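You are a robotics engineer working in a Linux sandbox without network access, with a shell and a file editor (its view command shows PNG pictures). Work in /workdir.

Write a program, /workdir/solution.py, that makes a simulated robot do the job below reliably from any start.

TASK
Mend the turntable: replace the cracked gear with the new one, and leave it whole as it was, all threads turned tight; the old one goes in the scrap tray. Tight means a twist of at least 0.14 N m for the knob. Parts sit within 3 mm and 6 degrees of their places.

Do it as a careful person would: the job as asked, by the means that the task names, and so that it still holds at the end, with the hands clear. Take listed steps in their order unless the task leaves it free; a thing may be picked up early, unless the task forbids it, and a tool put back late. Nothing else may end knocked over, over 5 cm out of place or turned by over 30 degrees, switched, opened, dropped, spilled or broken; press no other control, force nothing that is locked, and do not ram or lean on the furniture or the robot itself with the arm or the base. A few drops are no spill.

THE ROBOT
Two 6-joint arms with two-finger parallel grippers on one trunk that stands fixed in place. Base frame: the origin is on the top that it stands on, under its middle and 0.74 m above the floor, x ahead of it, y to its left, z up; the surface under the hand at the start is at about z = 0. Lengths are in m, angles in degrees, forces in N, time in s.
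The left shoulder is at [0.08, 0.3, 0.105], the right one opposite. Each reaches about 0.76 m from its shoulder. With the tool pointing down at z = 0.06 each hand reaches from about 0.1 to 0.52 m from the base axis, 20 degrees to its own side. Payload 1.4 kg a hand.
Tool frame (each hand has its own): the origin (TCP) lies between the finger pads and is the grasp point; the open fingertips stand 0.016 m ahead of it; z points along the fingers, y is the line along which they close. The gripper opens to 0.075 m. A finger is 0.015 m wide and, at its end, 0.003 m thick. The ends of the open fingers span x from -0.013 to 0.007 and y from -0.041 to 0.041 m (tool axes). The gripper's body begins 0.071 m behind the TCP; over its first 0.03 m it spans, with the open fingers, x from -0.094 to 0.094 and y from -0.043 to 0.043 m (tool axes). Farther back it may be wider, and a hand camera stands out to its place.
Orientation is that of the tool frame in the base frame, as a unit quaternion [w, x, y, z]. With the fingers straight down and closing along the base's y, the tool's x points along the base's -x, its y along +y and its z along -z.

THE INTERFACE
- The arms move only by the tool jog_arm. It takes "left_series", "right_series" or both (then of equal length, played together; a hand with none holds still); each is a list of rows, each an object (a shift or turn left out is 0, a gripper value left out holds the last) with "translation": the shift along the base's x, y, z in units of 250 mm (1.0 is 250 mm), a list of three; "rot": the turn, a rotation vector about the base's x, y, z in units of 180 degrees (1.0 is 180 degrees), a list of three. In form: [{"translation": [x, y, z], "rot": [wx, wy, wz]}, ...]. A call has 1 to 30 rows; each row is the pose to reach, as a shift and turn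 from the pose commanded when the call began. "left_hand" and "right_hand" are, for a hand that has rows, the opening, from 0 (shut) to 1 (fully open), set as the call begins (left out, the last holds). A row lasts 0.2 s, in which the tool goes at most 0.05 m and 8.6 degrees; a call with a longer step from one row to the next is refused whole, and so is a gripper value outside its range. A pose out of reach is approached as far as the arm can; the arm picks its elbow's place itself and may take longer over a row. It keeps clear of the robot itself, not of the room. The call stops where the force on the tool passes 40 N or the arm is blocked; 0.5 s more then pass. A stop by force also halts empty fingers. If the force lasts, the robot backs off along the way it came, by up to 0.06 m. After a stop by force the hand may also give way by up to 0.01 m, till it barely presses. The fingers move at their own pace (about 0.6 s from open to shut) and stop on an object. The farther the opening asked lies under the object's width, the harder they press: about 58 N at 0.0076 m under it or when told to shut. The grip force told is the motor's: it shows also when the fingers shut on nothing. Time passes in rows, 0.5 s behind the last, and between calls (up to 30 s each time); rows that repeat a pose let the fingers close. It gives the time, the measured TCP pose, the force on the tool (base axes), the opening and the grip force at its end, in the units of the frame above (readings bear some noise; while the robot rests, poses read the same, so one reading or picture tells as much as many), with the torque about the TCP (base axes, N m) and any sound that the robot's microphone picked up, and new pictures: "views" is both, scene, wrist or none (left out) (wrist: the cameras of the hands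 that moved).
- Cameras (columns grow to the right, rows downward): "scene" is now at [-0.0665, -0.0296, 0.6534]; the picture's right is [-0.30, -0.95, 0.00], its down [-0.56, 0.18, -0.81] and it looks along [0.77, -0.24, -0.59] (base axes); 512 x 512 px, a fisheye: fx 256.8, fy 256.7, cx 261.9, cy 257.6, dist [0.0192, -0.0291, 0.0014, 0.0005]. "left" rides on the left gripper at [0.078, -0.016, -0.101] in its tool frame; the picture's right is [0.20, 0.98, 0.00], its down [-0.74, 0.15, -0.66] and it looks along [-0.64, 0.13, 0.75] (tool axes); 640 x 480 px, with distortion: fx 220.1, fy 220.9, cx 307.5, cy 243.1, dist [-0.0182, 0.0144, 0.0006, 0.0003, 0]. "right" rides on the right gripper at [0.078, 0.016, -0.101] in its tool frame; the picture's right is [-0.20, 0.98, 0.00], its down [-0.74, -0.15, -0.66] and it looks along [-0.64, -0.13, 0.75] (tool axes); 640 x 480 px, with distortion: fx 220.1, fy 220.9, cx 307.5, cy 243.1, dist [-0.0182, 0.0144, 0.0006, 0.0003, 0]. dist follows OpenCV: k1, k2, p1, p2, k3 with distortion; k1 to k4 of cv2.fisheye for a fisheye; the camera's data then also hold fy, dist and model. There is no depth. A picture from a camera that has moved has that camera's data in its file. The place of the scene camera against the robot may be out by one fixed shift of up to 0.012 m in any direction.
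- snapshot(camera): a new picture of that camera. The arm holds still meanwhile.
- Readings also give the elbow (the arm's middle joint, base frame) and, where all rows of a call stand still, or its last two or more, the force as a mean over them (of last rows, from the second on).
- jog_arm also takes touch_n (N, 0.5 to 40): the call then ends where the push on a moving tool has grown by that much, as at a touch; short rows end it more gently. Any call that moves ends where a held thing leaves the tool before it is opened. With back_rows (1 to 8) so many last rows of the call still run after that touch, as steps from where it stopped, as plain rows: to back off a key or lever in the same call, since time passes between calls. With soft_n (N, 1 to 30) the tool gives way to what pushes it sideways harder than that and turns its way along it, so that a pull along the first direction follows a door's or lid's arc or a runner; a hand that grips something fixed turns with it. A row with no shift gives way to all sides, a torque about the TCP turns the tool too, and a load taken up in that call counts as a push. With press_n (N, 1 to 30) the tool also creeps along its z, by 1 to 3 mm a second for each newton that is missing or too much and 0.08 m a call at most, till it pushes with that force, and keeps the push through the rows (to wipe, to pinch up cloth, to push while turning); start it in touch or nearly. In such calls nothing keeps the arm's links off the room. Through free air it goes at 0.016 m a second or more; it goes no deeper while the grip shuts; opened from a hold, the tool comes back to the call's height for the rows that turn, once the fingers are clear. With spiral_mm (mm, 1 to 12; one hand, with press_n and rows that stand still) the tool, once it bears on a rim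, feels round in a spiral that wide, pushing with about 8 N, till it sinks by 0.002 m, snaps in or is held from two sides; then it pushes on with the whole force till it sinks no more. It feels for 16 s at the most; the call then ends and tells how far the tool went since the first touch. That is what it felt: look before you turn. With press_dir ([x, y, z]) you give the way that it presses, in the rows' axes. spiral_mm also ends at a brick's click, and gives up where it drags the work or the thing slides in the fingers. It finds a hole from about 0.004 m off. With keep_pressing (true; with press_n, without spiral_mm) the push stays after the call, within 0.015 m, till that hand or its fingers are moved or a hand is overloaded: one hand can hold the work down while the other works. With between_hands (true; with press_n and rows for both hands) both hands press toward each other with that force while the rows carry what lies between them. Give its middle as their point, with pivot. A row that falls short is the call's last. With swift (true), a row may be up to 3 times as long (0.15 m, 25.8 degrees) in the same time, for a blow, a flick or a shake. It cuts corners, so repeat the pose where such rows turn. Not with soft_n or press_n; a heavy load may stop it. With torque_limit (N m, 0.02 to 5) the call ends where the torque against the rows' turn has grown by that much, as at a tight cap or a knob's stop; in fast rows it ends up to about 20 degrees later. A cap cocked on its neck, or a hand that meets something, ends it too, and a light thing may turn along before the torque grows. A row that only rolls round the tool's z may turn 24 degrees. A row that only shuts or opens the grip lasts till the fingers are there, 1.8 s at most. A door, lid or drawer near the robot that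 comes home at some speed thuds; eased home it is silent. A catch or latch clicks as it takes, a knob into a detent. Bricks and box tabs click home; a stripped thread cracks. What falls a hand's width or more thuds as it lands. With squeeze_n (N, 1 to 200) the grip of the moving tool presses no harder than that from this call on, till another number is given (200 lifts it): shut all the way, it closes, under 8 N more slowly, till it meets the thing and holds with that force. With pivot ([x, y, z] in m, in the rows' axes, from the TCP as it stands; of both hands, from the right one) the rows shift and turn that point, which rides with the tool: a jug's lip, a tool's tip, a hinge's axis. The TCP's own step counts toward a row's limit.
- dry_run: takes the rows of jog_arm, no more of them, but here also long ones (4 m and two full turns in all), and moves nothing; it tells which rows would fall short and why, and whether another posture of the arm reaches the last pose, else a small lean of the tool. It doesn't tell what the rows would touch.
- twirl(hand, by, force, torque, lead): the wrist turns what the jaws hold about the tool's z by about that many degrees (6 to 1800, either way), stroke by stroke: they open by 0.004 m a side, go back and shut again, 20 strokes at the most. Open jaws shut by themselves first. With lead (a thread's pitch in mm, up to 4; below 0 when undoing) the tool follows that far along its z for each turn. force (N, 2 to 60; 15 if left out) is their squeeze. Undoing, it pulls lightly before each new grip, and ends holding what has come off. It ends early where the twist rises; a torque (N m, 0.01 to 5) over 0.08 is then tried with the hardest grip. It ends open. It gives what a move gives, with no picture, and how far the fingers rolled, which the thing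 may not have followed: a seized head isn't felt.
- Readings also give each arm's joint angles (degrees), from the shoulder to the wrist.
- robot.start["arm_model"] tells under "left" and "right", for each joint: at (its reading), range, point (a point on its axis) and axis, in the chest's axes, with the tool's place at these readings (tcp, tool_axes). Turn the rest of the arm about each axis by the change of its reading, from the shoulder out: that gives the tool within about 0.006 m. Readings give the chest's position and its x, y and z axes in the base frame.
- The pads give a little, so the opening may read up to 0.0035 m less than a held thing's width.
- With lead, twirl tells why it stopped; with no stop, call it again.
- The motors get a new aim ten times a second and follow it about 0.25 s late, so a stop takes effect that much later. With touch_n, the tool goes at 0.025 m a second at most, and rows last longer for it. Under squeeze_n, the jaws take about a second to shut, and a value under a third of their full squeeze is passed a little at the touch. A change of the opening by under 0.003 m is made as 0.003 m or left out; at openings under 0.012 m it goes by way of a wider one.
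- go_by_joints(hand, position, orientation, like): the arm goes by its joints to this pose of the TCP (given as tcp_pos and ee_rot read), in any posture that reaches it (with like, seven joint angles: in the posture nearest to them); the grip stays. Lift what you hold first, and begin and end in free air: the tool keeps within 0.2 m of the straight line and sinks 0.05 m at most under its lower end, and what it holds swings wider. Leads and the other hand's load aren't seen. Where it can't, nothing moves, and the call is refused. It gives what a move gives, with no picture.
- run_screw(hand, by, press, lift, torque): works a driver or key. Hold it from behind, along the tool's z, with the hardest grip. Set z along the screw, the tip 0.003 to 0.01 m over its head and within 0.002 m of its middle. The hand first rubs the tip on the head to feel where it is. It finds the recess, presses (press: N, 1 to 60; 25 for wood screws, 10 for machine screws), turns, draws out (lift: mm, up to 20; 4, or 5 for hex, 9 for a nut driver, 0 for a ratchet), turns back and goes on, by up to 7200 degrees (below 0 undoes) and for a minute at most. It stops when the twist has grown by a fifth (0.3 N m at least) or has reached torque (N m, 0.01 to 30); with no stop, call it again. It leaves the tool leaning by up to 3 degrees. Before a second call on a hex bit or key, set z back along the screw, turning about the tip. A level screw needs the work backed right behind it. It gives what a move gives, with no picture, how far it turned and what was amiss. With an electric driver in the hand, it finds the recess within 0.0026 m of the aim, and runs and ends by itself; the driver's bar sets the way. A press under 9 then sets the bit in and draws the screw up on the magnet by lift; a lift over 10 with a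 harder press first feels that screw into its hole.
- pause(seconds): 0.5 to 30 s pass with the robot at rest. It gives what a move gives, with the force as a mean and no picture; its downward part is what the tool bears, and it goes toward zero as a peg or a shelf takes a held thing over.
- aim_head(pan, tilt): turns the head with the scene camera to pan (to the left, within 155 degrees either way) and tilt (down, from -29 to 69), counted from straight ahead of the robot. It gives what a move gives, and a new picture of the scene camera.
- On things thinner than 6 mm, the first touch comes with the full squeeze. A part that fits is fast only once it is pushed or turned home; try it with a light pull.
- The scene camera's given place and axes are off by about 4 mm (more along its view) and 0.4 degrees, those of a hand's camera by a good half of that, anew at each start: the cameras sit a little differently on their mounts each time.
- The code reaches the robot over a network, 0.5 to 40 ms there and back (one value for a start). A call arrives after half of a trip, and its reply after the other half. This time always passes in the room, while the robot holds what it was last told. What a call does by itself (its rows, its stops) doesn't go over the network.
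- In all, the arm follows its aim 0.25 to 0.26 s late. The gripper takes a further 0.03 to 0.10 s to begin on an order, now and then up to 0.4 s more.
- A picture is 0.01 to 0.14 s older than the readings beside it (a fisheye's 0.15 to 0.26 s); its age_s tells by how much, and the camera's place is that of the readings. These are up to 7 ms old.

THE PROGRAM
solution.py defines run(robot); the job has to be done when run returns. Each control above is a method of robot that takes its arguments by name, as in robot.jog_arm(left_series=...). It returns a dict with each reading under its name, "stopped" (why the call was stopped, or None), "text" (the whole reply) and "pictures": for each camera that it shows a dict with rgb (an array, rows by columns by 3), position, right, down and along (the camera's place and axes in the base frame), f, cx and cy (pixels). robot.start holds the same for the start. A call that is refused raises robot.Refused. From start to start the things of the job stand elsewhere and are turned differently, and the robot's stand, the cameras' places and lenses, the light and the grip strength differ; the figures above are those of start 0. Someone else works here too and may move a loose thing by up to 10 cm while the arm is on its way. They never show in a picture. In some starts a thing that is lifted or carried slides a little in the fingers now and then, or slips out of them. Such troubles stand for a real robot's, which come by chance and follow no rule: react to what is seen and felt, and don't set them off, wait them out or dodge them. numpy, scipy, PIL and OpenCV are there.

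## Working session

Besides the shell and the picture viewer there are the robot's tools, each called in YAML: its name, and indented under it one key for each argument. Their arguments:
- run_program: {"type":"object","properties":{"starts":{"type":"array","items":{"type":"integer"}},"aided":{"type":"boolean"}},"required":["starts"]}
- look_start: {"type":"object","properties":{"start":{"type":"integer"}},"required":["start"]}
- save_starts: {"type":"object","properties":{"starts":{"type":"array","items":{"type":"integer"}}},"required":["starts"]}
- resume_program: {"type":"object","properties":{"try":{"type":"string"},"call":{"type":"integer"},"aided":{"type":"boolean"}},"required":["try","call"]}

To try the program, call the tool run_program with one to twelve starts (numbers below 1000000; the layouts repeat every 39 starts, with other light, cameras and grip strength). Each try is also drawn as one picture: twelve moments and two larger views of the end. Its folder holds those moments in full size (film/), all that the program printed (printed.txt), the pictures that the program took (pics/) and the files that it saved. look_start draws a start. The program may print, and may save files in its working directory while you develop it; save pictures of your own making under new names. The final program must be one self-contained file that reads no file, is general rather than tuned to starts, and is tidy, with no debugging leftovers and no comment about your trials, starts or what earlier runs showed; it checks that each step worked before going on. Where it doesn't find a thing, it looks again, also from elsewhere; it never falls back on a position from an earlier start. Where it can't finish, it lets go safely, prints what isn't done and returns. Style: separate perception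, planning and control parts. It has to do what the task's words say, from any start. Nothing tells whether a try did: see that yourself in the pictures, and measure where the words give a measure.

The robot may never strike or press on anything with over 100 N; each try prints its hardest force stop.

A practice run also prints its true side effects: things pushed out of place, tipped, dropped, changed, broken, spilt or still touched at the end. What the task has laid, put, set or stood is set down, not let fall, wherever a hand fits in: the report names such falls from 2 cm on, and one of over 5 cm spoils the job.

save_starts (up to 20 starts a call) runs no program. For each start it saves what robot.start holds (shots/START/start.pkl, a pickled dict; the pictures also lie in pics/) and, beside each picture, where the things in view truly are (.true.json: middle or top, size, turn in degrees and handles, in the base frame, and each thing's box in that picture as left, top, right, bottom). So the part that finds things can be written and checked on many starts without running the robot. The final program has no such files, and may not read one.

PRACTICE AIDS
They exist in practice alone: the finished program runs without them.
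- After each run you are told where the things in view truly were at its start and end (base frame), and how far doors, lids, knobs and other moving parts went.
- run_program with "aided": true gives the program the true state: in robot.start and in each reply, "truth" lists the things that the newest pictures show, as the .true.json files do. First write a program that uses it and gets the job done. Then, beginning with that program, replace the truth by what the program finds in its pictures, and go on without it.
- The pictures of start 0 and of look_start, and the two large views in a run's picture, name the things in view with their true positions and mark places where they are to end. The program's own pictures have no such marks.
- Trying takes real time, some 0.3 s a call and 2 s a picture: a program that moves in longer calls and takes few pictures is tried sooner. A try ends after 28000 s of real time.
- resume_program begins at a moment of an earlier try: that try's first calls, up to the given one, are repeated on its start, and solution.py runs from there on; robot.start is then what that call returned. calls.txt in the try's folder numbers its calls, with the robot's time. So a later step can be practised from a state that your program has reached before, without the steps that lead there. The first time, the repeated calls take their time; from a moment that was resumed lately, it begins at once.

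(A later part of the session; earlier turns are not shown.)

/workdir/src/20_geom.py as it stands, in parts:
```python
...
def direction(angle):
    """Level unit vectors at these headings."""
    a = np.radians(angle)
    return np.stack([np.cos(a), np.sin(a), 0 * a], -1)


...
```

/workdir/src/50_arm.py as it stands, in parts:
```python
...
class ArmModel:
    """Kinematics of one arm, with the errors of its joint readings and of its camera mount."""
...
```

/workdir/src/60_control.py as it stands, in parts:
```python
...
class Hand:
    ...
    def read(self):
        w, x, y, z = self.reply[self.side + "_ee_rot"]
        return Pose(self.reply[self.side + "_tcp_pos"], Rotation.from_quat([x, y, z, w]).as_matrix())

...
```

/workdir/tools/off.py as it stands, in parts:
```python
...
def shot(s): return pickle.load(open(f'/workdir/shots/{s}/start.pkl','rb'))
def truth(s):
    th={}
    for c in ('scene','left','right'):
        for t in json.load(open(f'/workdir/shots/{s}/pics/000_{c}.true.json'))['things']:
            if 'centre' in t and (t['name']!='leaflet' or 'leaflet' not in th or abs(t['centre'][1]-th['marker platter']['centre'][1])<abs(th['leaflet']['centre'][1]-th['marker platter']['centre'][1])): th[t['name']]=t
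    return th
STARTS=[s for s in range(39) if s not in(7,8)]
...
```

run_program:
  starts: [199,201,204,205,206,207,174,177,178,182,222,223]
  aided: true

```text
start 199: the program ran to its end; ended at 416 s after 294 calls; force stops 0; side effects: none; picture: runs/062_start199/film.png
truly, at the start (base frame, m): new gear middle [0.369, -0.099, 0.01], turned -174.0 degrees; marker platter middle [0.227, -0.1, 0.077], turned -90.0 degrees; knob middle [0.227, -0.1, 0.098], turned -90.0 degrees; scrap tray top [0.309, -0.319, 0.004], turned -71.0 degrees; scrap tray middle [0.309, -0.319, 0.014], turned -71.0 degrees; leaflet middle [0.537, -0.207, 0.133], turned -87.0 degrees; rubber pad middle [0.317, -0.535, 0.012], turned -75.0 degrees; gripper finger middle [0.327, -0.615, 0.043], turned -100.0 degrees; toothed rack middle [0.232, -0.576, 0.017], turned -85.0 degrees; pinion middle [0.167, -0.54, 0.009], turned 0.0 degrees; servo middle [0.165, -0.62, 0.025], turned -78.0 degrees
truly, at the end (base frame, m): idler wheel middle [0.227, -0.136, 0.047], turned -91.0 degrees; marker platter middle [0.227, -0.1, 0.077], turned -90.0 degrees; knob middle [0.227, -0.1, 0.098], turned 55.0 degrees; cracked gear middle [0.311, -0.32, 0.014], turned -128.0 degrees; scrap tray top [0.309, -0.319, 0.004], turned -71.0 degrees; scrap tray middle [0.309, -0.319, 0.014], turned -71.0 degrees; leaflet middle [0.537, -0.207, 0.133], turned -87.0 degrees; rubber pad middle [0.317, -0.535, 0.012], turned -75.0 degrees; toothed rack middle [0.232, -0.576, 0.017], turned -85.0 degrees; pinion middle [0.167, -0.54, 0.009], turned 0.0 degrees; gripper finger middle [0.327, -0.615, 0.043], turned -100.0 degrees; servo middle [0.165, -0.62, 0.025], turned -78.0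 degrees
The turntable is mended.

start 201: the program ran to its end; ended at 408 s after 284 calls; force stops 0; side effects: none; picture: runs/062_start201/film.png
truly, at the start (base frame, m): new gear middle [0.278, -0.373, 0.01], turned 117.0 degrees; marker platter middle [0.267, -0.158, 0.077], turned -45.0 degrees; knob middle [0.267, -0.158, 0.098], turned -45.0 degrees; scrap tray top [0.485, -0.244, 0.004], turned -45.0 degrees; scrap tray middle [0.485, -0.244, 0.014], turned -45.0 degrees; pinion middle [0.535, -0.511, 0.009], turned 45.0 degrees; rubber pad middle [0.638, -0.402, 0.012], turned -30.0 degrees; leaflet middle [0.375, 0.086, 0.133], turned -39.0 degrees; servo middle [0.591, -0.569, 0.025], turned -33.0 degrees; gripper finger middle [0.701, -0.451, 0.043], turned -55.0 degrees
truly, at the end (base frame, m): marker platter middle [0.267, -0.158, 0.077], turned -45.0 degrees; knob middle [0.267, -0.158, 0.098], turned 105.0 degrees; cracked gear middle [0.493, -0.238, 0.014], turned -69.0 degrees; scrap tray top [0.485, -0.244, 0.004], turned -45.0 degrees; scrap tray middle [0.485, -0.244, 0.014], turned -45.0 degrees; leaflet middle [0.375, 0.086, 0.133], turned -39.0 degrees; rubber pad middle [0.638, -0.402, 0.012], turned -30.0 degrees; servo middle [0.591, -0.569, 0.025], turned -33.0 degrees
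The turntable is mended.

start 204: the program ran to its end; ended at 409 s after 290 calls; force stops 0; side effects: none; picture: runs/062_start204/film.png
truly, at the start (base frame, m): new gear middle [0.218, -0.227, 0.01], turned -14.0 degrees; marker platter middle [0.277, -0.1, 0.077], turned -90.0 degrees; knob middle [0.277, -0.1, 0.098], turned -90.0 degrees; scrap tray top [0.307, -0.385, 0.004], turned -7.0 degrees; scrap tray middle [0.307, -0.385, 0.014], turned -7.0 degrees; leaflet middle [0.593, -0.123, 0.133], turned -84.0 degrees; rubber pad middle [0.367, -0.535, 0.012], turned -75.0 degrees; toothed rack middle [0.282, -0.576, 0.017], turned -85.0 degrees; pinion middle [0.217, -0.54, 0.009], turned 0.0 degrees; gripper finger middle [0.377, -0.615, 0.043], turned -100.0 degrees; servo middle [0.215, -0.62, 0.025], turned -78.0 degrees
truly, at the end (base frame, m): idler wheel middle [0.277, -0.136, 0.047], turned -90.0 degrees; marker platter middle [0.277, -0.1, 0.077], turned -90.0 degrees; knob middle [0.277, -0.1, 0.098], turned 52.0 degrees; cracked gear middle [0.306, -0.389, 0.014], turned -153.0 degrees; scrap tray top [0.306, -0.385, 0.004], turned -7.0 degrees; scrap tray middle [0.306, -0.385, 0.014], turned -7.0 degrees; rubber pad middle [0.367, -0.535, 0.012], turned -75.0 degrees; pinion middle [0.217, -0.54, 0.009], turned 0.0 degrees; toothed rack middle [0.282, -0.576, 0.017], turned -85.0 degrees; leaflet middle [0.593, -0.123, 0.133], turned -84.0 degrees; gripper finger middle [0.377, -0.615, 0.043], turned -100.0 degrees; servo middle [0.215, -0.62, 0.025], turned -78.0 degrees
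The turntable is mended.

start 205: the program ran to its end; ended at 392 s after 286 calls; force stops 0; side effects: none; picture: runs/062_start205/film.png
truly, at the start (base frame, m): new gear middle [0.274, -0.381, 0.01], turned 72.0 degrees; marker platter middle [0.267, -0.158, 0.077], turned -45.0 degrees; knob middle [0.267, -0.158, 0.098], turned -45.0 degrees; scrap tray top [0.413, -0.304, 0.004], turned -66.0 degrees; scrap tray middle [0.413, -0.304, 0.014], turned -66.0 degrees; pinion middle [0.535, -0.511, 0.009], turned 45.0 degrees; rubber pad middle [0.638, -0.402, 0.012], turned -30.0 degrees; leaflet middle [0.52, -0.004, 0.133], turned -52.0 degrees; servo middle [0.591, -0.569, 0.025], turned -33.0 degrees; gripper finger middle [0.701, -0.451, 0.043], turned -55.0 degrees
truly, at the end (base frame, m): marker platter middle [0.267, -0.157, 0.077], turned -46.0 degrees; knob middle [0.267, -0.158, 0.098], turned 124.0 degrees; cracked gear middle [0.418, -0.303, 0.014], turned -78.0 degrees; scrap tray top [0.413, -0.304, 0.004], turned -66.0 degrees; scrap tray middle [0.413, -0.304, 0.014], turned -66.0 degrees; leaflet middle [0.52, -0.004, 0.133], turned -52.0 degrees; rubber pad middle [0.638, -0.402, 0.012], turned -30.0 degrees; servo middle [0.591, -0.569, 0.025], turned -33.0 degrees
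The turntable is mended.

start 206: the program ran to its end; ended at 394 s after 286 calls; force stops 0; side effects: none; picture: runs/062_start206/film.png
truly, at the start (base frame, m): new gear middle [0.291, -0.388, 0.01], turned -155.0 degrees; marker platter middle [0.267, -0.158, 0.077], turned -45.0 degrees; knob middle [0.267, -0.158, 0.098], turned -45.0 degrees; scrap tray top [0.434, -0.333, 0.004], turned -158.0 degrees; scrap tray middle [0.434, -0.333, 0.014], turned -158.0 degrees; pinion middle [0.535, -0.511, 0.009], turned 45.0 degrees; rubber pad middle [0.638, -0.402, 0.012], turned -30.0 degrees; leaflet middle [0.556, -0.051, 0.133], turned -64.0 degrees; servo middle [0.591, -0.569, 0.025], turned -33.0 degrees; gripper finger middle [0.701, -0.451, 0.043], turned -55.0 degrees
truly, at the end (base frame, m): marker platter middle [0.267, -0.158, 0.077], turned -45.0 degrees; knob middle [0.267, -0.158, 0.098], turned 119.0 degrees; cracked gear middle [0.442, -0.332, 0.014], turned -86.0 degrees; scrap tray top [0.434, -0.333, 0.004], turned -158.0 degrees; scrap tray middle [0.434, -0.333, 0.014], turned -158.0 degrees; leaflet middle [0.556, -0.051, 0.133], turned -64.0 degrees; pinion middle [0.535, -0.511, 0.009], turned 45.0 degrees; rubber pad middle [0.638, -0.402, 0.012], turned -30.0 degrees; servo middle [0.591, -0.569, 0.025], turned -33.0 degrees
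The turntable is mended.

start 207: the program ran to its end; ended at 399 s after 295 calls; force stops 0; side effects: none; picture: runs/062_start207/film.png
truly, at the start (base frame, m): new gear middle [0.127, -0.187, 0.01], turned 117.0 degrees; marker platter middle [0.277, -0.1, 0.077], turned -90.0 degrees; knob middle [0.277, -0.1, 0.098], turned -90.0 degrees; scrap tray top [0.308, -0.297, 0.004], turned -98.0 degrees; scrap tray middle [0.308, -0.297, 0.014], turned -98.0 degrees; leaflet middle [0.54, -0.207, 0.133], turned -82.0 degrees; rubber pad middle [0.367, -0.535, 0.012], turned -75.0 degrees; toothed rack middle [0.282, -0.576, 0.017], turned -85.0 degrees; pinion middle [0.217, -0.54, 0.009], turned 0.0 degrees; gripper finger middle [0.377, -0.615, 0.043], turned -100.0 degrees; servo middle [0.215, -0.62, 0.025], turned -78.0 degrees
truly, at the end (base frame, m): idler wheel middle [0.277, -0.136, 0.047], turned -90.0 degrees; marker platter middle [0.277, -0.1, 0.077], turned -90.0 degrees; knob middle [0.277, -0.1, 0.098], turned 50.0 degrees; cracked gear middle [0.309, -0.299, 0.014], turned -131.0 degrees; scrap tray top [0.308, -0.297, 0.004], turned -98.0 degrees; scrap tray middle [0.308, -0.297, 0.014], turned -98.0 degrees; leaflet middle [0.54, -0.207, 0.133], turned -82.0 degrees; rubber pad middle [0.367, -0.535, 0.012], turned -75.0 degrees; pinion middle [0.217, -0.54, 0.009], turned 0.0 degrees; toothed rack middle [0.282, -0.576, 0.017], turned -85.0 degrees; gripper finger middle [0.377, -0.615, 0.043], turned -100.0 degrees; servo middle [0.215, -0.62, 0.025], turned -78.0 degrees
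The turntable is mended.

start 174: the program ran to its end; ended at 432 s after 298 calls; force stops 0; side effects: none; picture: runs/062_start174/film.png
truly, at the start (base frame, m): new gear middle [0.088, -0.141, 0.01], turned -91.0 degrees; marker platter middle [0.227, -0.1, 0.077], turned -90.0 degrees; knob middle [0.227, -0.1, 0.098], turned -90.0 degrees; scrap tray top [0.282, -0.262, 0.004], turned 24.0 degrees; leaflet middle [0.553, -0.227, 0.133], turned -87.0 degrees; scrap tray middle [0.282, -0.262, 0.014], turned 24.0 degrees; rubber pad middle [0.317, -0.535, 0.012], turned -75.0 degrees; gripper finger middle [0.327, -0.615, 0.043], turned -100.0 degrees; toothed rack middle [0.232, -0.576, 0.017], turned -85.0 degrees; pinion middle [0.167, -0.54, 0.009], turned 0.0 degrees; servo middle [0.165, -0.62, 0.025], turned -78.0 degrees
truly, at the end (base frame, m): idler wheel middle [0.227, -0.136, 0.047], turned -91.0 degrees; marker platter middle [0.227, -0.1, 0.077], turned -93.0 degrees; knob middle [0.227, -0.1, 0.098], turned -119.0 degrees; cracked gear middle [0.288, -0.266, 0.014], turned -135.0 degrees; scrap tray top [0.282, -0.262, 0.004], turned 24.0 degrees; scrap tray middle [0.282, -0.262, 0.014], turned 24.0 degrees; leaflet middle [0.553, -0.227, 0.133], turned -87.0 degrees; rubber pad middle [0.317, -0.535, 0.012], turned -75.0 degrees; toothed rack middle [0.232, -0.576, 0.017], turned -85.0 degrees; pinion middle [0.167, -0.54, 0.009], turned 0.0 degrees; gripper finger middle [0.327, -0.615, 0.043], turned -100.0 degrees; servo middle [0.165, -0.62, 0.025], turned -78.0 degrees
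The turntable is mended.

start 177: the program ran to its end; ended at 409 s after 288 calls; force stops 0; side effects: none; picture: runs/062_start177/film.png
truly, at the start (base frame, m): new gear middle [0.27, -0.319, 0.01], turned 36.0 degrees; marker platter middle [0.277, -0.1, 0.077], turned -90.0 degrees; knob middle [0.277, -0.1, 0.098], turned -90.0 degrees; scrap tray top [0.432, -0.293, 0.004], turned -75.0 degrees; scrap tray middle [0.432, -0.293, 0.014], turned -75.0 degrees; rubber pad middle [0.367, -0.535, 0.012], turned -75.0 degrees; leaflet middle [0.557, 0.02, 0.133], turned -77.0 degrees; toothed rack middle [0.282, -0.576, 0.017], turned -85.0 degrees; pinion middle [0.217, -0.54, 0.009], turned 0.0 degrees; gripper finger middle [0.377, -0.615, 0.043], turned -100.0 degrees; servo middle [0.215, -0.62, 0.025], turned -78.0 degrees
truly, at the end (base frame, m): idler wheel middle [0.277, -0.136, 0.047], turned -90.0 degrees; marker platter middle [0.277, -0.1, 0.077], turned -90.0 degrees; knob middle [0.277, -0.1, 0.098], turned 60.0 degrees; cracked gear middle [0.436, -0.293, 0.014], turned -119.0 degrees; scrap tray top [0.432, -0.293, 0.004], turned -75.0 degrees; scrap tray middle [0.432, -0.293, 0.014], turned -75.0 degrees; rubber pad middle [0.367, -0.535, 0.012], turned -75.0 degrees; pinion middle [0.217, -0.54, 0.009], turned 0.0 degrees; toothed rack middle [0.282, -0.576, 0.017], turned -85.0 degrees; leaflet middle [0.557, 0.02, 0.133], turned -77.0 degrees; gripper finger middle [0.377, -0.615, 0.043], turned -100.0 degrees; servo middle [0.215, -0.62, 0.025], turned -78.0 degrees
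The turntable is mended.

start 178: the program ran to its end; ended at 404 s after 288 calls; force stops 0; side effects: none; picture: runs/062_start178/film.png
truly, at the start (base frame, m): new gear middle [0.272, -0.373, 0.01], turned -149.0 degrees; marker platter middle [0.267, -0.158, 0.077], turned -45.0 degrees; knob middle [0.267, -0.158, 0.098], turned -45.0 degrees; scrap tray top [0.422, -0.285, 0.004], turned -78.0 degrees; scrap tray middle [0.422, -0.285, 0.014], turned -78.0 degrees; pinion middle [0.535, -0.511, 0.009], turned 45.0 degrees; rubber pad middle [0.638, -0.402, 0.012], turned -30.0 degrees; leaflet middle [0.535, -0.01, 0.133], turned -51.0 degrees; servo middle [0.591, -0.569, 0.025], turned -33.0 degrees
truly, at the end (base frame, m): marker platter middle [0.266, -0.158, 0.077], turned -45.0 degrees; knob middle [0.267, -0.158, 0.098], turned 143.0 degrees; cracked gear middle [0.421, -0.286, 0.014], turned -59.0 degrees; scrap tray top [0.422, -0.285, 0.004], turned -78.0 degrees; scrap tray middle [0.422, -0.285, 0.014], turned -78.0 degrees; leaflet middle [0.535, -0.01, 0.133], turned -51.0 degrees; rubber pad middle [0.638, -0.402, 0.012], turned -30.0 degrees; servo middle [0.591, -0.569, 0.025], turned -33.0 degrees; gripper finger middle [0.701, -0.451, 0.043], turned -55.0 degrees
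The turntable is mended.

start 182: the program ran to its end; ended at 393 s after 283 calls; force stops 0; side effects: none; picture: runs/062_start182/film.png
truly, at the start (base frame, m): new gear middle [0.307, -0.342, 0.01], turned -88.0 degrees; marker platter middle [0.267, -0.158, 0.077], turned -45.0 degrees; knob middle [0.267, -0.158, 0.098], turned -45.0 degrees; scrap tray top [0.456, -0.21, 0.004], turned -69.0 degrees; scrap tray middle [0.456, -0.21, 0.014], turned -69.0 degrees; pinion middle [0.535, -0.511, 0.009], turned 45.0 degrees; rubber pad middle [0.638, -0.402, 0.012], turned -30.0 degrees; toothed rack middle [0.606, -0.491, 0.017], turned -40.0 degrees; leaflet middle [0.487, 0.064, 0.133], turned -48.0 degrees; servo middle [0.591, -0.569, 0.025], turned -33.0 degrees
truly, at the end (base frame, m): marker platter middle [0.266, -0.158, 0.077], turned -46.0 degrees; knob middle [0.267, -0.158, 0.098], turned 104.0 degrees; cracked gear middle [0.462, -0.211, 0.014], turned -82.0 degrees; scrap tray top [0.456, -0.21, 0.004], turned -69.0 degrees; scrap tray middle [0.456, -0.21, 0.014], turned -69.0 degrees; leaflet middle [0.487, 0.064, 0.133], turned -48.0 degrees; rubber pad middle [0.638, -0.402, 0.012], turned -30.0 degrees; servo middle [0.591, -0.569, 0.025], turned -33.0 degrees
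The turntable is mended.

start 222: the program ran to its end; ended at 774 s after 3282 calls; force stops 0; side effects: none; picture: runs/062_start222/film.png
truly, at the start (base frame, m): new gear middle [0.149, -0.195, 0.01], turned -15.0 degrees; marker platter middle [0.277, -0.1, 0.077], turned -90.0 degrees; knob middle [0.277, -0.1, 0.098], turned -90.0 degrees; scrap tray top [0.299, -0.307, 0.004], turned 7.0 degrees; scrap tray middle [0.299, -0.307, 0.014], turned 7.0 degrees; leaflet middle [0.548, -0.216, 0.133], turned -107.0 degrees; rubber pad middle [0.367, -0.535, 0.012], turned -75.0 degrees; toothed rack middle [0.282, -0.576, 0.017], turned -85.0 degrees; pinion middle [0.217, -0.54, 0.009], turned 0.0 degrees; gripper finger middle [0.377, -0.615, 0.043], turned -100.0 degrees; servo middle [0.215, -0.62, 0.025], turned -78.0 degrees
truly, at the end (base frame, m): idler wheel middle [0.277, -0.136, 0.047], turned -90.0 degrees; new gear middle [0.111, -0.279, 0.01], turned -13.0 degrees; marker platter middle [0.201, -0.435, 0.011], turned -179.0 degrees; knob middle [0.223, 0.037, 0.011], turned -30.0 degrees; cracked gear middle [0.298, -0.307, 0.014], turned -135.0 degrees; scrap tray top [0.299, -0.307, 0.004], turned 7.0 degrees; scrap tray middle [0.299, -0.307, 0.014], turned 7.0 degrees; leaflet middle [0.548, -0.216, 0.133], turned -107.0 degrees; rubber pad middle [0.367, -0.535, 0.012], turned -75.0 degrees; pinion middle [0.217, -0.54, 0.009], turned 0.0 degrees; toothed rack middle [0.282, -0.576, 0.017], turned -85.0 degrees; gripper finger middle [0.377, -0.615, 0.043], turned -100.0 degrees; servo middle [0.215, -0.62, 0.025], turned -78.0 degrees
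Trouble at 'fit the new gear': the arm was stopped on its way.
Trouble at 'fit the new gear': the new gear was not found at rest within reach.
Trouble at 'fit the new gear': the new gear was not found at rest within reach.
Trouble at 'fit the new gear': the new gear was not found at rest within reach.
Trouble at 'fit the new gear': the arm was stopped on its way.
Trouble at 'fit the new gear': the new gear was not found at rest within reach.
Not done: fit the new gear, fit the platter, screw the knob on tight, check the turntable.

start 223: the program ran to its end; ended at 445 s after 314 calls; force stops 0; side effects: none; picture: runs/062_start223/film.png
truly, at the start (base frame, m): new gear middle [0.166, -0.176, 0.01], turned 152.0 degrees; marker platter middle [0.277, -0.1, 0.077], turned -90.0 degrees; knob middle [0.277, -0.1, 0.098], turned -90.0 degrees; scrap tray top [0.255, -0.298, 0.004], turned -90.0 degrees; scrap tray middle [0.255, -0.298, 0.014], turned -90.0 degrees; leaflet middle [0.597, -0.198, 0.133], turned -83.0 degrees; rubber pad middle [0.367, -0.535, 0.012], turned -75.0 degrees; toothed rack middle [0.282, -0.576, 0.017], turned -85.0 degrees; pinion middle [0.217, -0.54, 0.009], turned 0.0 degrees; gripper finger middle [0.377, -0.615, 0.043], turned -100.0 degrees; servo middle [0.215, -0.62, 0.025], turned -78.0 degrees
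truly, at the end (base frame, m): idler wheel middle [0.277, -0.136, 0.047], turned -90.0 degrees; marker platter middle [0.277, -0.1, 0.077], turned -90.0 degrees; knob middle [0.277, -0.1, 0.098], turned 54.0 degrees; cracked gear middle [0.257, -0.306, 0.014], turned -131.0 degrees; scrap tray top [0.255, -0.298, 0.004], turned -90.0 degrees; scrap tray middle [0.255, -0.298, 0.014], turned -90.0 degrees; rubber pad middle [0.367, -0.535, 0.012], turned -75.0 degrees; pinion middle [0.217, -0.54, 0.009], turned 0.0 degrees; toothed rack middle [0.282, -0.576, 0.017], turned -85.0 degrees; leaflet middle [0.597, -0.198, 0.133], turned -83.0 degrees; gripper finger middle [0.377, -0.615, 0.043], turned -100.0 degrees; servo middle [0.215, -0.62, 0.025], turned -78.0 degrees
The turntable is mended.
```

View /workdir/runs/062_start222/film.png

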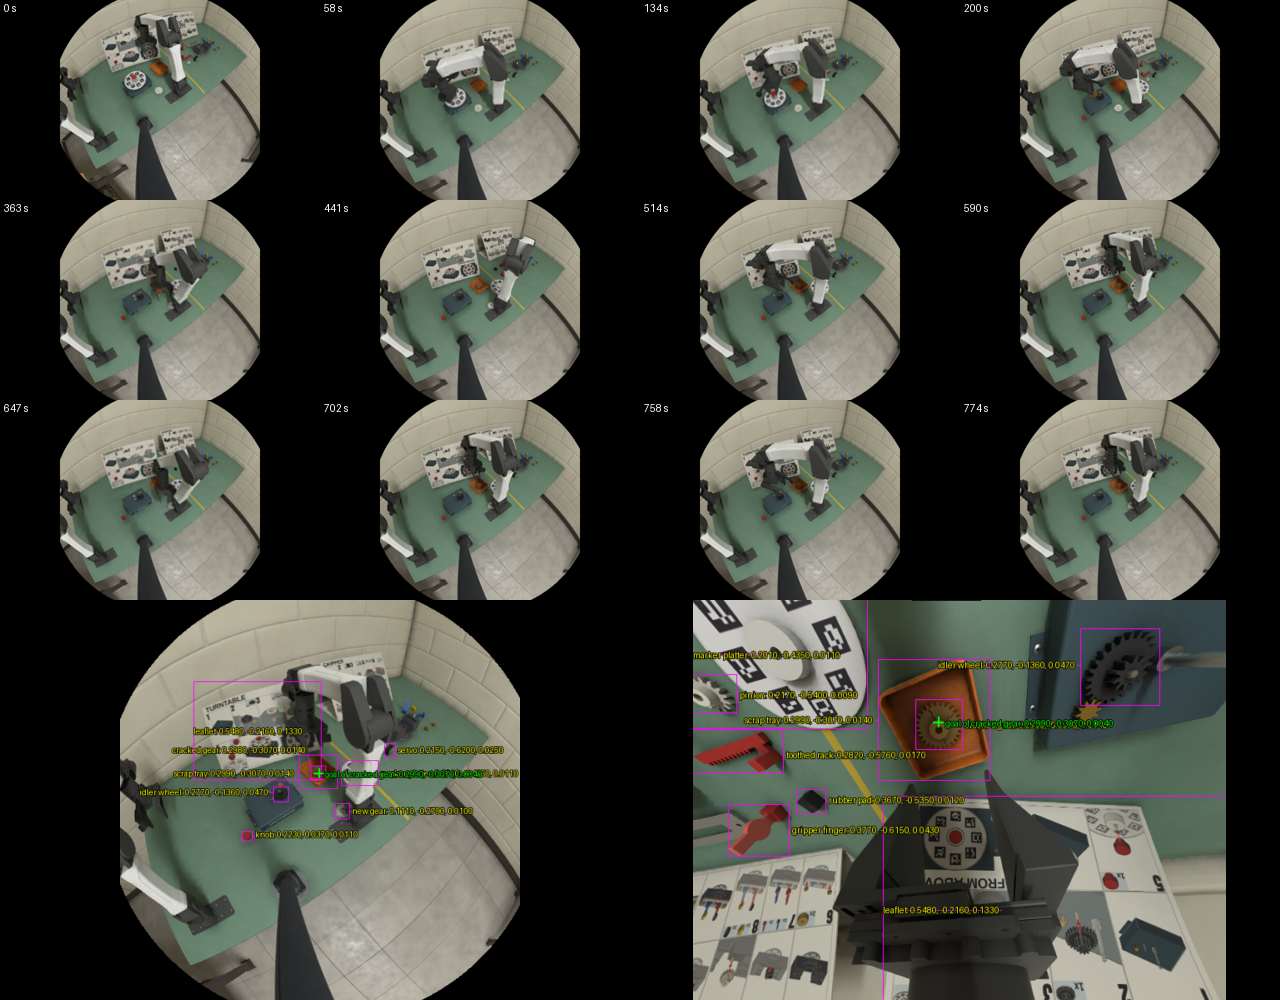

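```bash
cd /workdir && grep -n "CHECKPOINT\|SETBACK" runs/062_start222/dev.txt; awk '/STEP fit the new gear/{f=1} f' runs/062_start222/dev.txt | head -60 | cut -c1-330
```

```text
16:>> CHECKPOINT 21 1
103:>> CHECKPOINT 105 2
117:>> CHECKPOINT 117 3
140:>> CHECKPOINT 138 4
151:>> CHECKPOINT 146 5
166:>> CHECKPOINT 161 6
666:>> SETBACK 662 the arm was stopped on its way
671:>> CHECKPOINT 665 6
1470:>> SETBACK 1475 the new gear was not found at rest within reach
1474:>> CHECKPOINT 1477 6
1889:>> SETBACK 1903 the new gear was not found at rest within reach
1893:>> CHECKPOINT 1905 6
2308:>> SETBACK 2331 the new gear was not found at rest within reach
2312:>> CHECKPOINT 2333 6
2442:>> SETBACK 2464 the arm was stopped on its way
2447:>> CHECKPOINT 2467 6
3246:>> SETBACK 3277 the new gear was not found at rest within reach
>> STEP fit the new gear 161 212s
>> CHECKPOINT 161 6
  #162 212.8s series=1 hand=0.507 [301.1 -307.8 74.2 | 1.7 -1.5 1.9] F [1.4, -0.7, -2.7] Mz 0.03 w 37.8 0.1
  #163 dry_run right hand would fall short: row 9, 10, 11, 12 (row 9: the arm would meet the robot's body; short by 0.006 m and 2.0 degrees; no clear posture reaches the last pose from here; it does with the tool turned by [-15.0, -3.0, 0.0] degrees about the base axes)
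  #164 dry_run right hand would fall short: row 11, 12, 13, 14 (row 11: the arm would meet the robot's body; short by 0.004 m and 0.0 degrees; no clear posture reaches the last pose from here; it does with the tool turned by [-15.0, -3.0, 0.0] degrees about the base axes)
  #165 dry_run right hand would fall short: row 10, 11, 12 (row 10: the arm would meet the robot's body; short by 0.021 m and 0.0 degrees; no clear posture reaches the last pose from here; it does with the tool turned by [-15.0, -3.0, 0.0] degrees about the base axes)
  #166 dry_run right hand would fall short: row 11, 12, 13, 14 (row 11: the arm would meet the robot's body; short by 0.006 m and 0.0 degrees; no clear posture reaches the last pose from here; it does with the tool turned by [-15.0, -3.0, 0.0] degrees about the base axes)
  #167 dry_run right hand would fall short: row 12, 13, 14, 15 (row 12: the arm would meet the robot's body; short by 0.004 m and 0.0 degrees; no clear posture reaches the last pose from here; it does with the tool turned by [-15.0, -3.0, 0.0] degrees about the base axes)
  #168 dry_run right hand would fall short: row 10, 11, 12 (row 10: the arm would meet the robot's body; short by 0.02 m and 0.0 degrees; no clear posture reaches the last pose from here; it does with the tool turned by [-14.0, 5.0, 0.0] degrees about the base axes)
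  #169 dry_run right hand would fall short: row 12, 13, 14 (row 12: the arm would meet the robot's body; short by 0.018 m and 0.0 degrees; no clear posture reaches the last pose from here; it does with the tool turned by [-14.0, 5.0, 0.0] degrees about the base axes)
  #170 dry_run right hand would fall short: row 10, 11, 12 (row 10: the arm would meet the robot's body; short by 0.017 m and 0.0 degrees; no clear posture reaches the last pose from here; it does with the tool turned by [-14.0, 5.0, 0.0] degrees about the base axes)
  #171 dry_run right hand would fall short: row 12, 13, 14 (row 12: the arm would meet the robot's body; short by 0.017 m and 0.0 degrees; no clear posture reaches the last pose from here; it does with the tool turned by [-14.0, 5.0, 0.0] degrees about the base axes)
  #172 dry_run right hand would fall short: row 13, 14, 15 (row 13: the arm would meet the robot's body; short by 0.022 m and 0.0 degrees; no clear posture reaches the last pose from here; it does with the tool turned by [-14.0, 5.0, 0.0] degrees about the base axes)
  #173 dry_run right hand would fall short: row 11, 12 (row 11: the arm would meet the robot's body; short by 0.012 m and 0.0 degrees; no clear posture reaches the last pose from here; it does with the tool turned by [-12.0, -10.0, 0.0] degrees about the base axes)
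  #174 dry_run right hand would fall short: row 13, 14 (row 13: the arm would meet the robot's body; short by 0.011 m and 0.0 degrees; no clear posture reaches the last pose from here; it does with the tool turned by [-12.0, -10.0, 0.0] degrees about the base axes)
  #175 dry_run right hand would fall short: row 11, 12 (row 11: the arm would meet the robot's body; short by 0.011 m and 0.0 degrees; no clear posture reaches the last pose from here; it does with the tool turned by [-12.0, -10.0, 0.0] degrees about the base axes)
  #176 dry_run right hand would fall short: row 13, 14 (row 13: the arm would meet the robot's body; short by 0.011 m and 0.0 degrees; no clear posture reaches the last pose from here; it does with the tool turned by [-12.0, -10.0, 0.0] degrees about the base axes)
  #177 dry_run right hand would fall short: row 14, 15 (row 14: the arm would meet the robot's body; short by 0.011 m and 0.0 degrees; no clear posture reaches the last pose from here; it does with the tool turned by [-12.0, -10.0, 0.0] degrees about the base axes)
  #178 dry_run right hand would fall short: row 11, 12 (row 11: the arm would meet the robot's body; short by 0.017 m and 0.0 degrees; no clear posture reaches the last pose from here; it does with the tool turned by [-15.0, 1.0, 0.0] degrees about the base axes)
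  #179 dry_run right hand would fall short: row 13, 14 (row 13: the arm would meet the robot's body; short by 0.023 m and 0.0 degrees; no clear posture reaches the last pose from here; it does with the tool turned by [-15.0, 1.0, 0.0] degrees about the base axes)
  #180 dry_run right hand would fall short: row 11, 12 (row 11: the arm would meet the robot's body; short by 0.018 m and 0.0 degrees; no clear posture reaches the last pose from here; it does with the tool turned by [-15.0, 1.0, 0.0] degrees about the base axes)
  #181 dry_run right hand would fall short: row 13, 14 (row 13: the arm would meet the robot's body; short by 0.023 m and 0.0 degrees; no clear posture reaches the last pose from here; it does with the tool turned by [-15.0, 1.0, 0.0] degrees about the base axes)
  #182 dry_run right hand would fall short: row 14, 15 (row 14: the arm would meet the robot's body; short by 0.021 m and 0.0 degrees; no clear posture reaches the last pose from here; it does with the tool turned by [-15.0, 1.0, 0.0] degrees about the base axes)
  #183 dry_run every row is in reach
  #184 218.4s series=8 [146.8 -186.1 70.1 | 25.4 -0.4 2.3] F [3.1, 2.2, 1.5] Mz 0.03 w 37.8 0.0
> measure new gear True [107.8 -278.5 0.6 | 0.7 -1.2 -0.1] ([0.111, -0.279, 0.01], -13.0, 0)
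  #186 219.9s series=1 hand=1.0 [146.3 -186.9 69.4 | 25.2 -0.4 2.1] F [-0.6, -0.8, 0.2] Mz 0.06 w 74.7 0.2
  #187 dry_run right hand would fall short: row 9, 10, 11 (row 9: the arm would meet the robot's body; short by 0.025 m and 0.0 degrees; no clear posture reaches the last pose from here)
  #188 dry_run right hand would fall short: row 12, 13, 14 (row 12: the arm would meet the robot's body; short by 0.025 m and 0.0 degrees; no clear posture reaches the last pose from here)
  #189 dry_run right hand would fall short: row 11, 12, 13 (row 11: the arm would meet the robot's body; short by 0.026 m and 0.0 degrees; no clear posture reaches the last pose from here)
  #190 dry_run right hand would fall short: row 12, 13, 14 (row 12: the arm would meet the robot's body; short by 0.025 m and 0.0 degrees; no clear posture reaches the last pose from here)
  #191 dry_run right hand would fall short: row 7, 8, 9 (row 7: the arm would meet the robot's body; short by 0.026 m and 0.0 degrees; no clear posture reaches the last pose from here)
  #192 dry_run right hand would fall short: row 7, 8, 9, 10, 11 (row 7: the arm would meet the robot's body; short by 0.012 m and 3.0 degrees; no clear posture reaches the last pose from here)
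  #193 dry_run right hand would fall short: row 10, 11, 12, 13 (row 10: the arm would meet the robot's body; short by 0.008 m and 0.0 degrees; no clear posture reaches the last pose from here)
  #194 dry_run right hand would fall short: row 9, 10, 11, 12 (row 9: the arm would meet the robot's body; short by 0.008 m and 0.0 degrees; no clear posture reaches the last pose from here)
  #195 dry_run right hand would fall short: row 10, 11, 12, 13 (row 10: the arm would meet the robot's body; short by 0.008 m and 0.0 degrees; no clear posture reaches the last pose from here)
  #196 dry_run right hand would fall short: row 10, 11, 12, 13 (row 10: the arm would meet the robot's body; short by 0.01 m and 1.0 degrees; no clear posture reaches the last pose from here)
  #197 dry_run right hand would fall short: row 5, 6, 7, 8, 9, 10, 11 (row 5: the arm would meet the robot's body; short by 0.012 m and 2.0 degrees; no clear posture reaches the last pose from here)
  #198 dry_run right hand would fall short: row 8, 9, 10, 11, 12, 13 (row 8: the arm would meet the robot's body; short by 0.009 m and 0.0 degrees; no clear posture reaches the last pose from here)
  #199 dry_run right hand would fall short: row 8, 9, 10, 11, 12 (row 8: the arm would meet the robot's body; short by 0.035 m and 1.0 degrees; no clear posture reaches the last pose from here)
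  #200 dry_run right hand would fall short: row 8, 9, 10, 11, 12, 13 (row 8: the arm would meet the robot's body; short by 0.009 m and 0.0 degrees; no clear posture reaches the last pose from here)
  #201 dry_run right hand would fall short: row 6, 7, 8, 9, 10, 11, 12, 13 (row 6: the arm would meet the robot's body; short by 0.009 m and 1.0 degrees; no clear posture reaches the last pose from here)
  #202 dry_run right hand would fall short: row 5, 6, 7, 8, 9, 10, 11 (row 5: the arm would meet the robot's body; short by 0.006 m and 0.0 degrees; no clear posture reaches the last pose from here)
  #203 dry_run right hand would fall short: row 9, 10, 11, 12, 13 (row 9: the arm would meet the robot's body; short by 0.017 m and 0.0 degrees; no clear posture reaches the last pose from here)
  #204 dry_run right hand would fall short: row 9, 10, 11, 12, 13 (row 9: the arm would meet the robot's body; short by 0.015 m and 0.0 degrees; no clear posture reaches the last pose from here)
  #205 dry_run right hand would fall short: row 9, 10, 11, 12, 13 (row 9: the arm would meet the robot's body; short by 0.017 m and 0.0 degrees; no clear posture reaches the last pose from here)
  #206 dry_run right hand would fall short: row 8, 9, 10, 11, 12, 13 (row 8: the arm would meet the robot's body; short by 0.015 m and 0.0 degrees; no clear posture reaches the last pose from here)
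  #207 dry_run right hand would fall short: row 10, 11, 12 (row 10: the arm would meet the robot's body; short by 0.028 m and 0.0 degrees; no clear posture reaches the last pose from here)
  #208 dry_run right hand would fall short: row 12, 13, 14 (row 12: the arm would meet the robot's body; short by 0.026 m and 0.0 degrees; no clear posture reaches the last pose from here)
  #209 dry_run right hand would fall short: row 11, 12, 13 (row 11: the arm would meet the robot's body; short by 0.027 m and 0.0 degrees; no clear posture reaches the last pose from here)
  #210 dry_run right hand would fall short: row 12, 13, 14 (row 12: the arm would meet the robot's body; short by 0.026 m and 0.0 degrees; no clear posture reaches the last pose from here)
  #211 dry_run right hand would fall short: row 12, 13, 14 (row 12: the arm would meet the robot's body; short by 0.027 m and 0.0 degrees; no clear posture reaches the last pose from here)
  #212 dry_run right hand would fall short: row 5, 6, 7, 8, 9, 10, 11, 12, 13 (row 5: the arm would meet the robot's body; short by 0.013 m and 7.0 degrees; no clear posture reaches the last pose from here)
  #213 dry_run right hand would fall short: row 12, 13, 14 (row 12: the arm would meet the robot's body; short by 0.035 m and 0.0 degrees; no clear posture reaches the last pose from here)
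  #214 dry_run right hand would fall short: row 11, 12, 13 (row 11: the arm would meet the robot's body; short by 0.036 m and 0.0 degrees; no clear posture reaches the last pose from here)
  #215 dry_run right hand would fall short: row 12, 13, 14 (row 12: the arm would meet the robot's body; short by 0.035 m and 0.0 degrees; no clear posture reaches the last pose from here)
  #216 dry_run right hand would fall short: row 13, 14, 15 (row 13: the arm would meet the robot's body; short by 0.038 m and 0.0 degrees; no clear posture reaches the last pose from here)
  #217 dry_run right hand would fall short: row 11, 12, 13 (row 11: the arm would meet the robot's body; short by 0.037 m and 1.0 degrees; no clear posture reaches the last pose from here)
  #218 dry_run right hand would fall short: row 12, 13, 14 (row 12: the arm would meet the robot's body; short by 0.033 m and 0.0 degrees; no clear posture reaches the last pose from here)
  #219 dry_run right hand would fall short: row 12, 13, 14 (row 12: the arm would meet the robot's body; short by 0.034 m and 0.0 degrees; no clear posture reaches the last pose from here)
```

```bash
cd /workdir && cat > /tmp/d.py <<'EOF'
import glob,re,numpy as np
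n=0; ev=[]
for d in sorted(glob.glob('/workdir/runs/0[3-6]*_start*/dev.txt')):
    t=open(d).read()
    if not t.startswith('>> STEP survey'): continue
    P={}
    for m in re.finditer(r'> measure (.*?) (True|False) .*\(\[(.*?)\]',t):
        P.setdefault(m.group(1),[]).append(np.array([float(x) for x in m.group(3).split(',')]))
    m=re.search(r'new g \[(\S+) (\S+)',t)
    if 'new gear' not in P or not m: continue
    n+=1; p0=np.array([float(m.group(1)),float(m.group(2))])/1e3
    low=[p for p in P['new gear'] if p[2]<0.02]
    if low and np.linalg.norm(low[-1][:2]-p0)>0.018:
        f=np.array([0.06,0.3*np.sign(p0[1])])
        ev.append((d.split('/')[-2],p0.round(3),low[-1][:2],round(np.linalg.norm(low[-1][:2]-p0),3),round(np.linalg.norm(low[-1][:2]-f),3)))
print(n,len(ev))
for e in ev: print(*e)
EOF
python3 /tmp/d.py; python3 - <<'EOF'
exec(open('/workdir/tools/off.py').read())
rng=np.random.default_rng(0); tot=[]
for s in STARTS:
    try: t=truth(s); g=np.array(t['new gear']['centre'])[:2]
    except Exception as e: print(s,e); continue
    f=np.array([0.06,0.3*np.sign(t['marker platter']['centre'][1])])
    p=g+direction(rng.uniform(0,360,20000))[:,:2]*rng.uniform(0.04,0.1,20000)[:,None]
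    r=np.linalg.norm(p-f,axis=1); m=np.linalg.norm(p,axis=1); ok=(r>0.05)&(m>0.05)
    a=((r<0.078)&ok).sum()/ok.sum(); b=((m<0.09)&ok).sum()/ok.sum(); tot.append((a,b))
    if a+b>0: print(s,g,'reach %.3f'%np.linalg.norm(g-f),'foot %.3f mast %.3f'%(a,b))
print(np.mean(tot,0))
m=ArmModel(shot(0),'right'); print(m.limits, m.points)
EOF
```

```text
122 35
039_start146 [ 0.298 -0.354] [ 0.317 -0.344] 0.021 0.261
039_start149 [0.135 0.232] [0.119 0.285] 0.056 0.061
045_start151 [ 0.358 -0.384] [ 0.342 -0.441] 0.059 0.315
045_start153 [ 0.175 -0.137] [ 0.106 -0.114] 0.073 0.192
048_start149 [0.136 0.232] [0.142 0.181] 0.051 0.145
048_start176 [ 0.347 -0.437] [ 0.27  -0.484] 0.091 0.279
048_start177 [ 0.25  -0.319] [ 0.27  -0.319] 0.02 0.211
048_start185 [ 0.297 -0.354] [ 0.317 -0.344] 0.022 0.261
050_start193 [ 0.318 -0.362] [ 0.278 -0.331] 0.05 0.22
051_start200 [ 0.304 -0.281] [ 0.227 -0.288] 0.078 0.167
054_start209 [ 0.134 -0.16 ] [ 0.177 -0.2  ] 0.059 0.154
054_start210 [ 0.149 -0.112] [ 0.174 -0.161] 0.055 0.18
054_start211 [ 0.316 -0.396] [ 0.352 -0.365] 0.047 0.299
054_start212 [ 0.178 -0.202] [ 0.162 -0.082] 0.121 0.241
054_start213 [ 0.074 -0.143] [ 0.116 -0.106] 0.056 0.202
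054_start214 [ 0.224 -0.23 ] [ 0.241 -0.247] 0.024 0.189
054_start215 [ 0.344 -0.436] [ 0.339 -0.47 ] 0.035 0.327
054_start216 [ 0.247 -0.318] [ 0.24  -0.368] 0.05 0.192
054_start217 [ 0.282 -0.373] [ 0.232 -0.332] 0.065 0.175
054_start219 [ 0.262 -0.213] [ 0.279 -0.287] 0.076 0.219
054_start225 [0.252 0.201] [0.317 0.2  ] 0.065 0.276
055_start11 [ 0.272 -0.389] [ 0.291 -0.388] 0.019 0.247
055_start209 [ 0.134 -0.159] [ 0.089 -0.055] 0.113 0.247
055_start29 [ 0.295 -0.355] [ 0.317 -0.344] 0.025 0.261
055_start36 [ 0.177 -0.136] [ 0.283 -0.238] 0.147 0.231
056_start14 [ 0.134 -0.16 ] [ 0.39  -0.215] 0.262 0.341
056_start2 [ 0.224 -0.35 ] [ 0.249 -0.349] 0.025 0.195
056_start209 [ 0.134 -0.16 ] [ 0.413 -0.386] 0.359 0.363
056_start26 [ 0.305 -0.344] [ 0.249 -0.334] 0.057 0.192
056_start33 [ 0.141 -0.16 ] [ 0.428 -0.318] 0.328 0.368
058_start222 [ 0.146 -0.194] [ 0.156 -0.141] 0.054 0.186
060_start198 [ 0.252 -0.311] [ 0.21  -0.267] 0.061 0.154
062_start177 [ 0.25  -0.318] [ 0.27  -0.319] 0.02 0.211
062_start199 [ 0.363 -0.096] [ 0.352 -0.014] 0.083 0.409
062_start222 [ 0.146 -0.194] [ 0.111 -0.279] 0.092 0.055
1 [ 0.146 -0.233] reach 0.109 foot 0.167 mast 0.000
2 [ 0.225 -0.348] reach 0.172 foot 0.006 mast 0.000
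9 [ 0.218 -0.227] reach 0.174 foot 0.003 mast 0.000
12 [ 0.127 -0.187] reach 0.131 foot 0.105 mast 0.000
13 [0.16  0.218] reach 0.129 foot 0.116 mast 0.000
14 [ 0.154 -0.161] reach 0.168 foot 0.012 mast 0.000
17 [ 0.163 -0.2  ] reach 0.144 foot 0.072 mast 0.000
18 [ 0.088 -0.141] reach 0.161 foot 0.025 mast 0.042
19 [ 0.215 -0.222] reach 0.174 foot 0.003 mast 0.000
23 [ 0.16  -0.189] reach 0.149 foot 0.054 mast 0.000
27 [ 0.149 -0.195] reach 0.138 foot 0.087 mast 0.000
28 [ 0.166 -0.176] reach 0.163 foot 0.021 mast 0.000
31 [ 0.149 -0.197] reach 0.136 foot 0.091 mast 0.000
32 [0.141 0.238] reach 0.102 foot 0.174 mast 0.000
33 [ 0.144 -0.157] reach 0.166 foot 0.015 mast 0.000
35 [ 0.222 -0.351] reach 0.170 foot 0.007 mast 0.000
38 [ 0.182 -0.219] reach 0.146 foot 0.064 mast 0.000
[0.0276 0.0011]
[[-148.  173.]
 [ -88.  118.]
 [   2.  175.]
 [ -88.   88.]
 [   2.  178.]
 [-118.  118.]] [[ 0.0599 -0.3     0.0642]
 [ 0.0799 -0.2999  0.1051]
 [ 0.1909 -0.2994  0.3447]
 [ 0.4417 -0.2983  0.3715]
 [ 0.4818 -0.2982  0.2978]
 [ 0.4426 -0.298   0.2622]]
```

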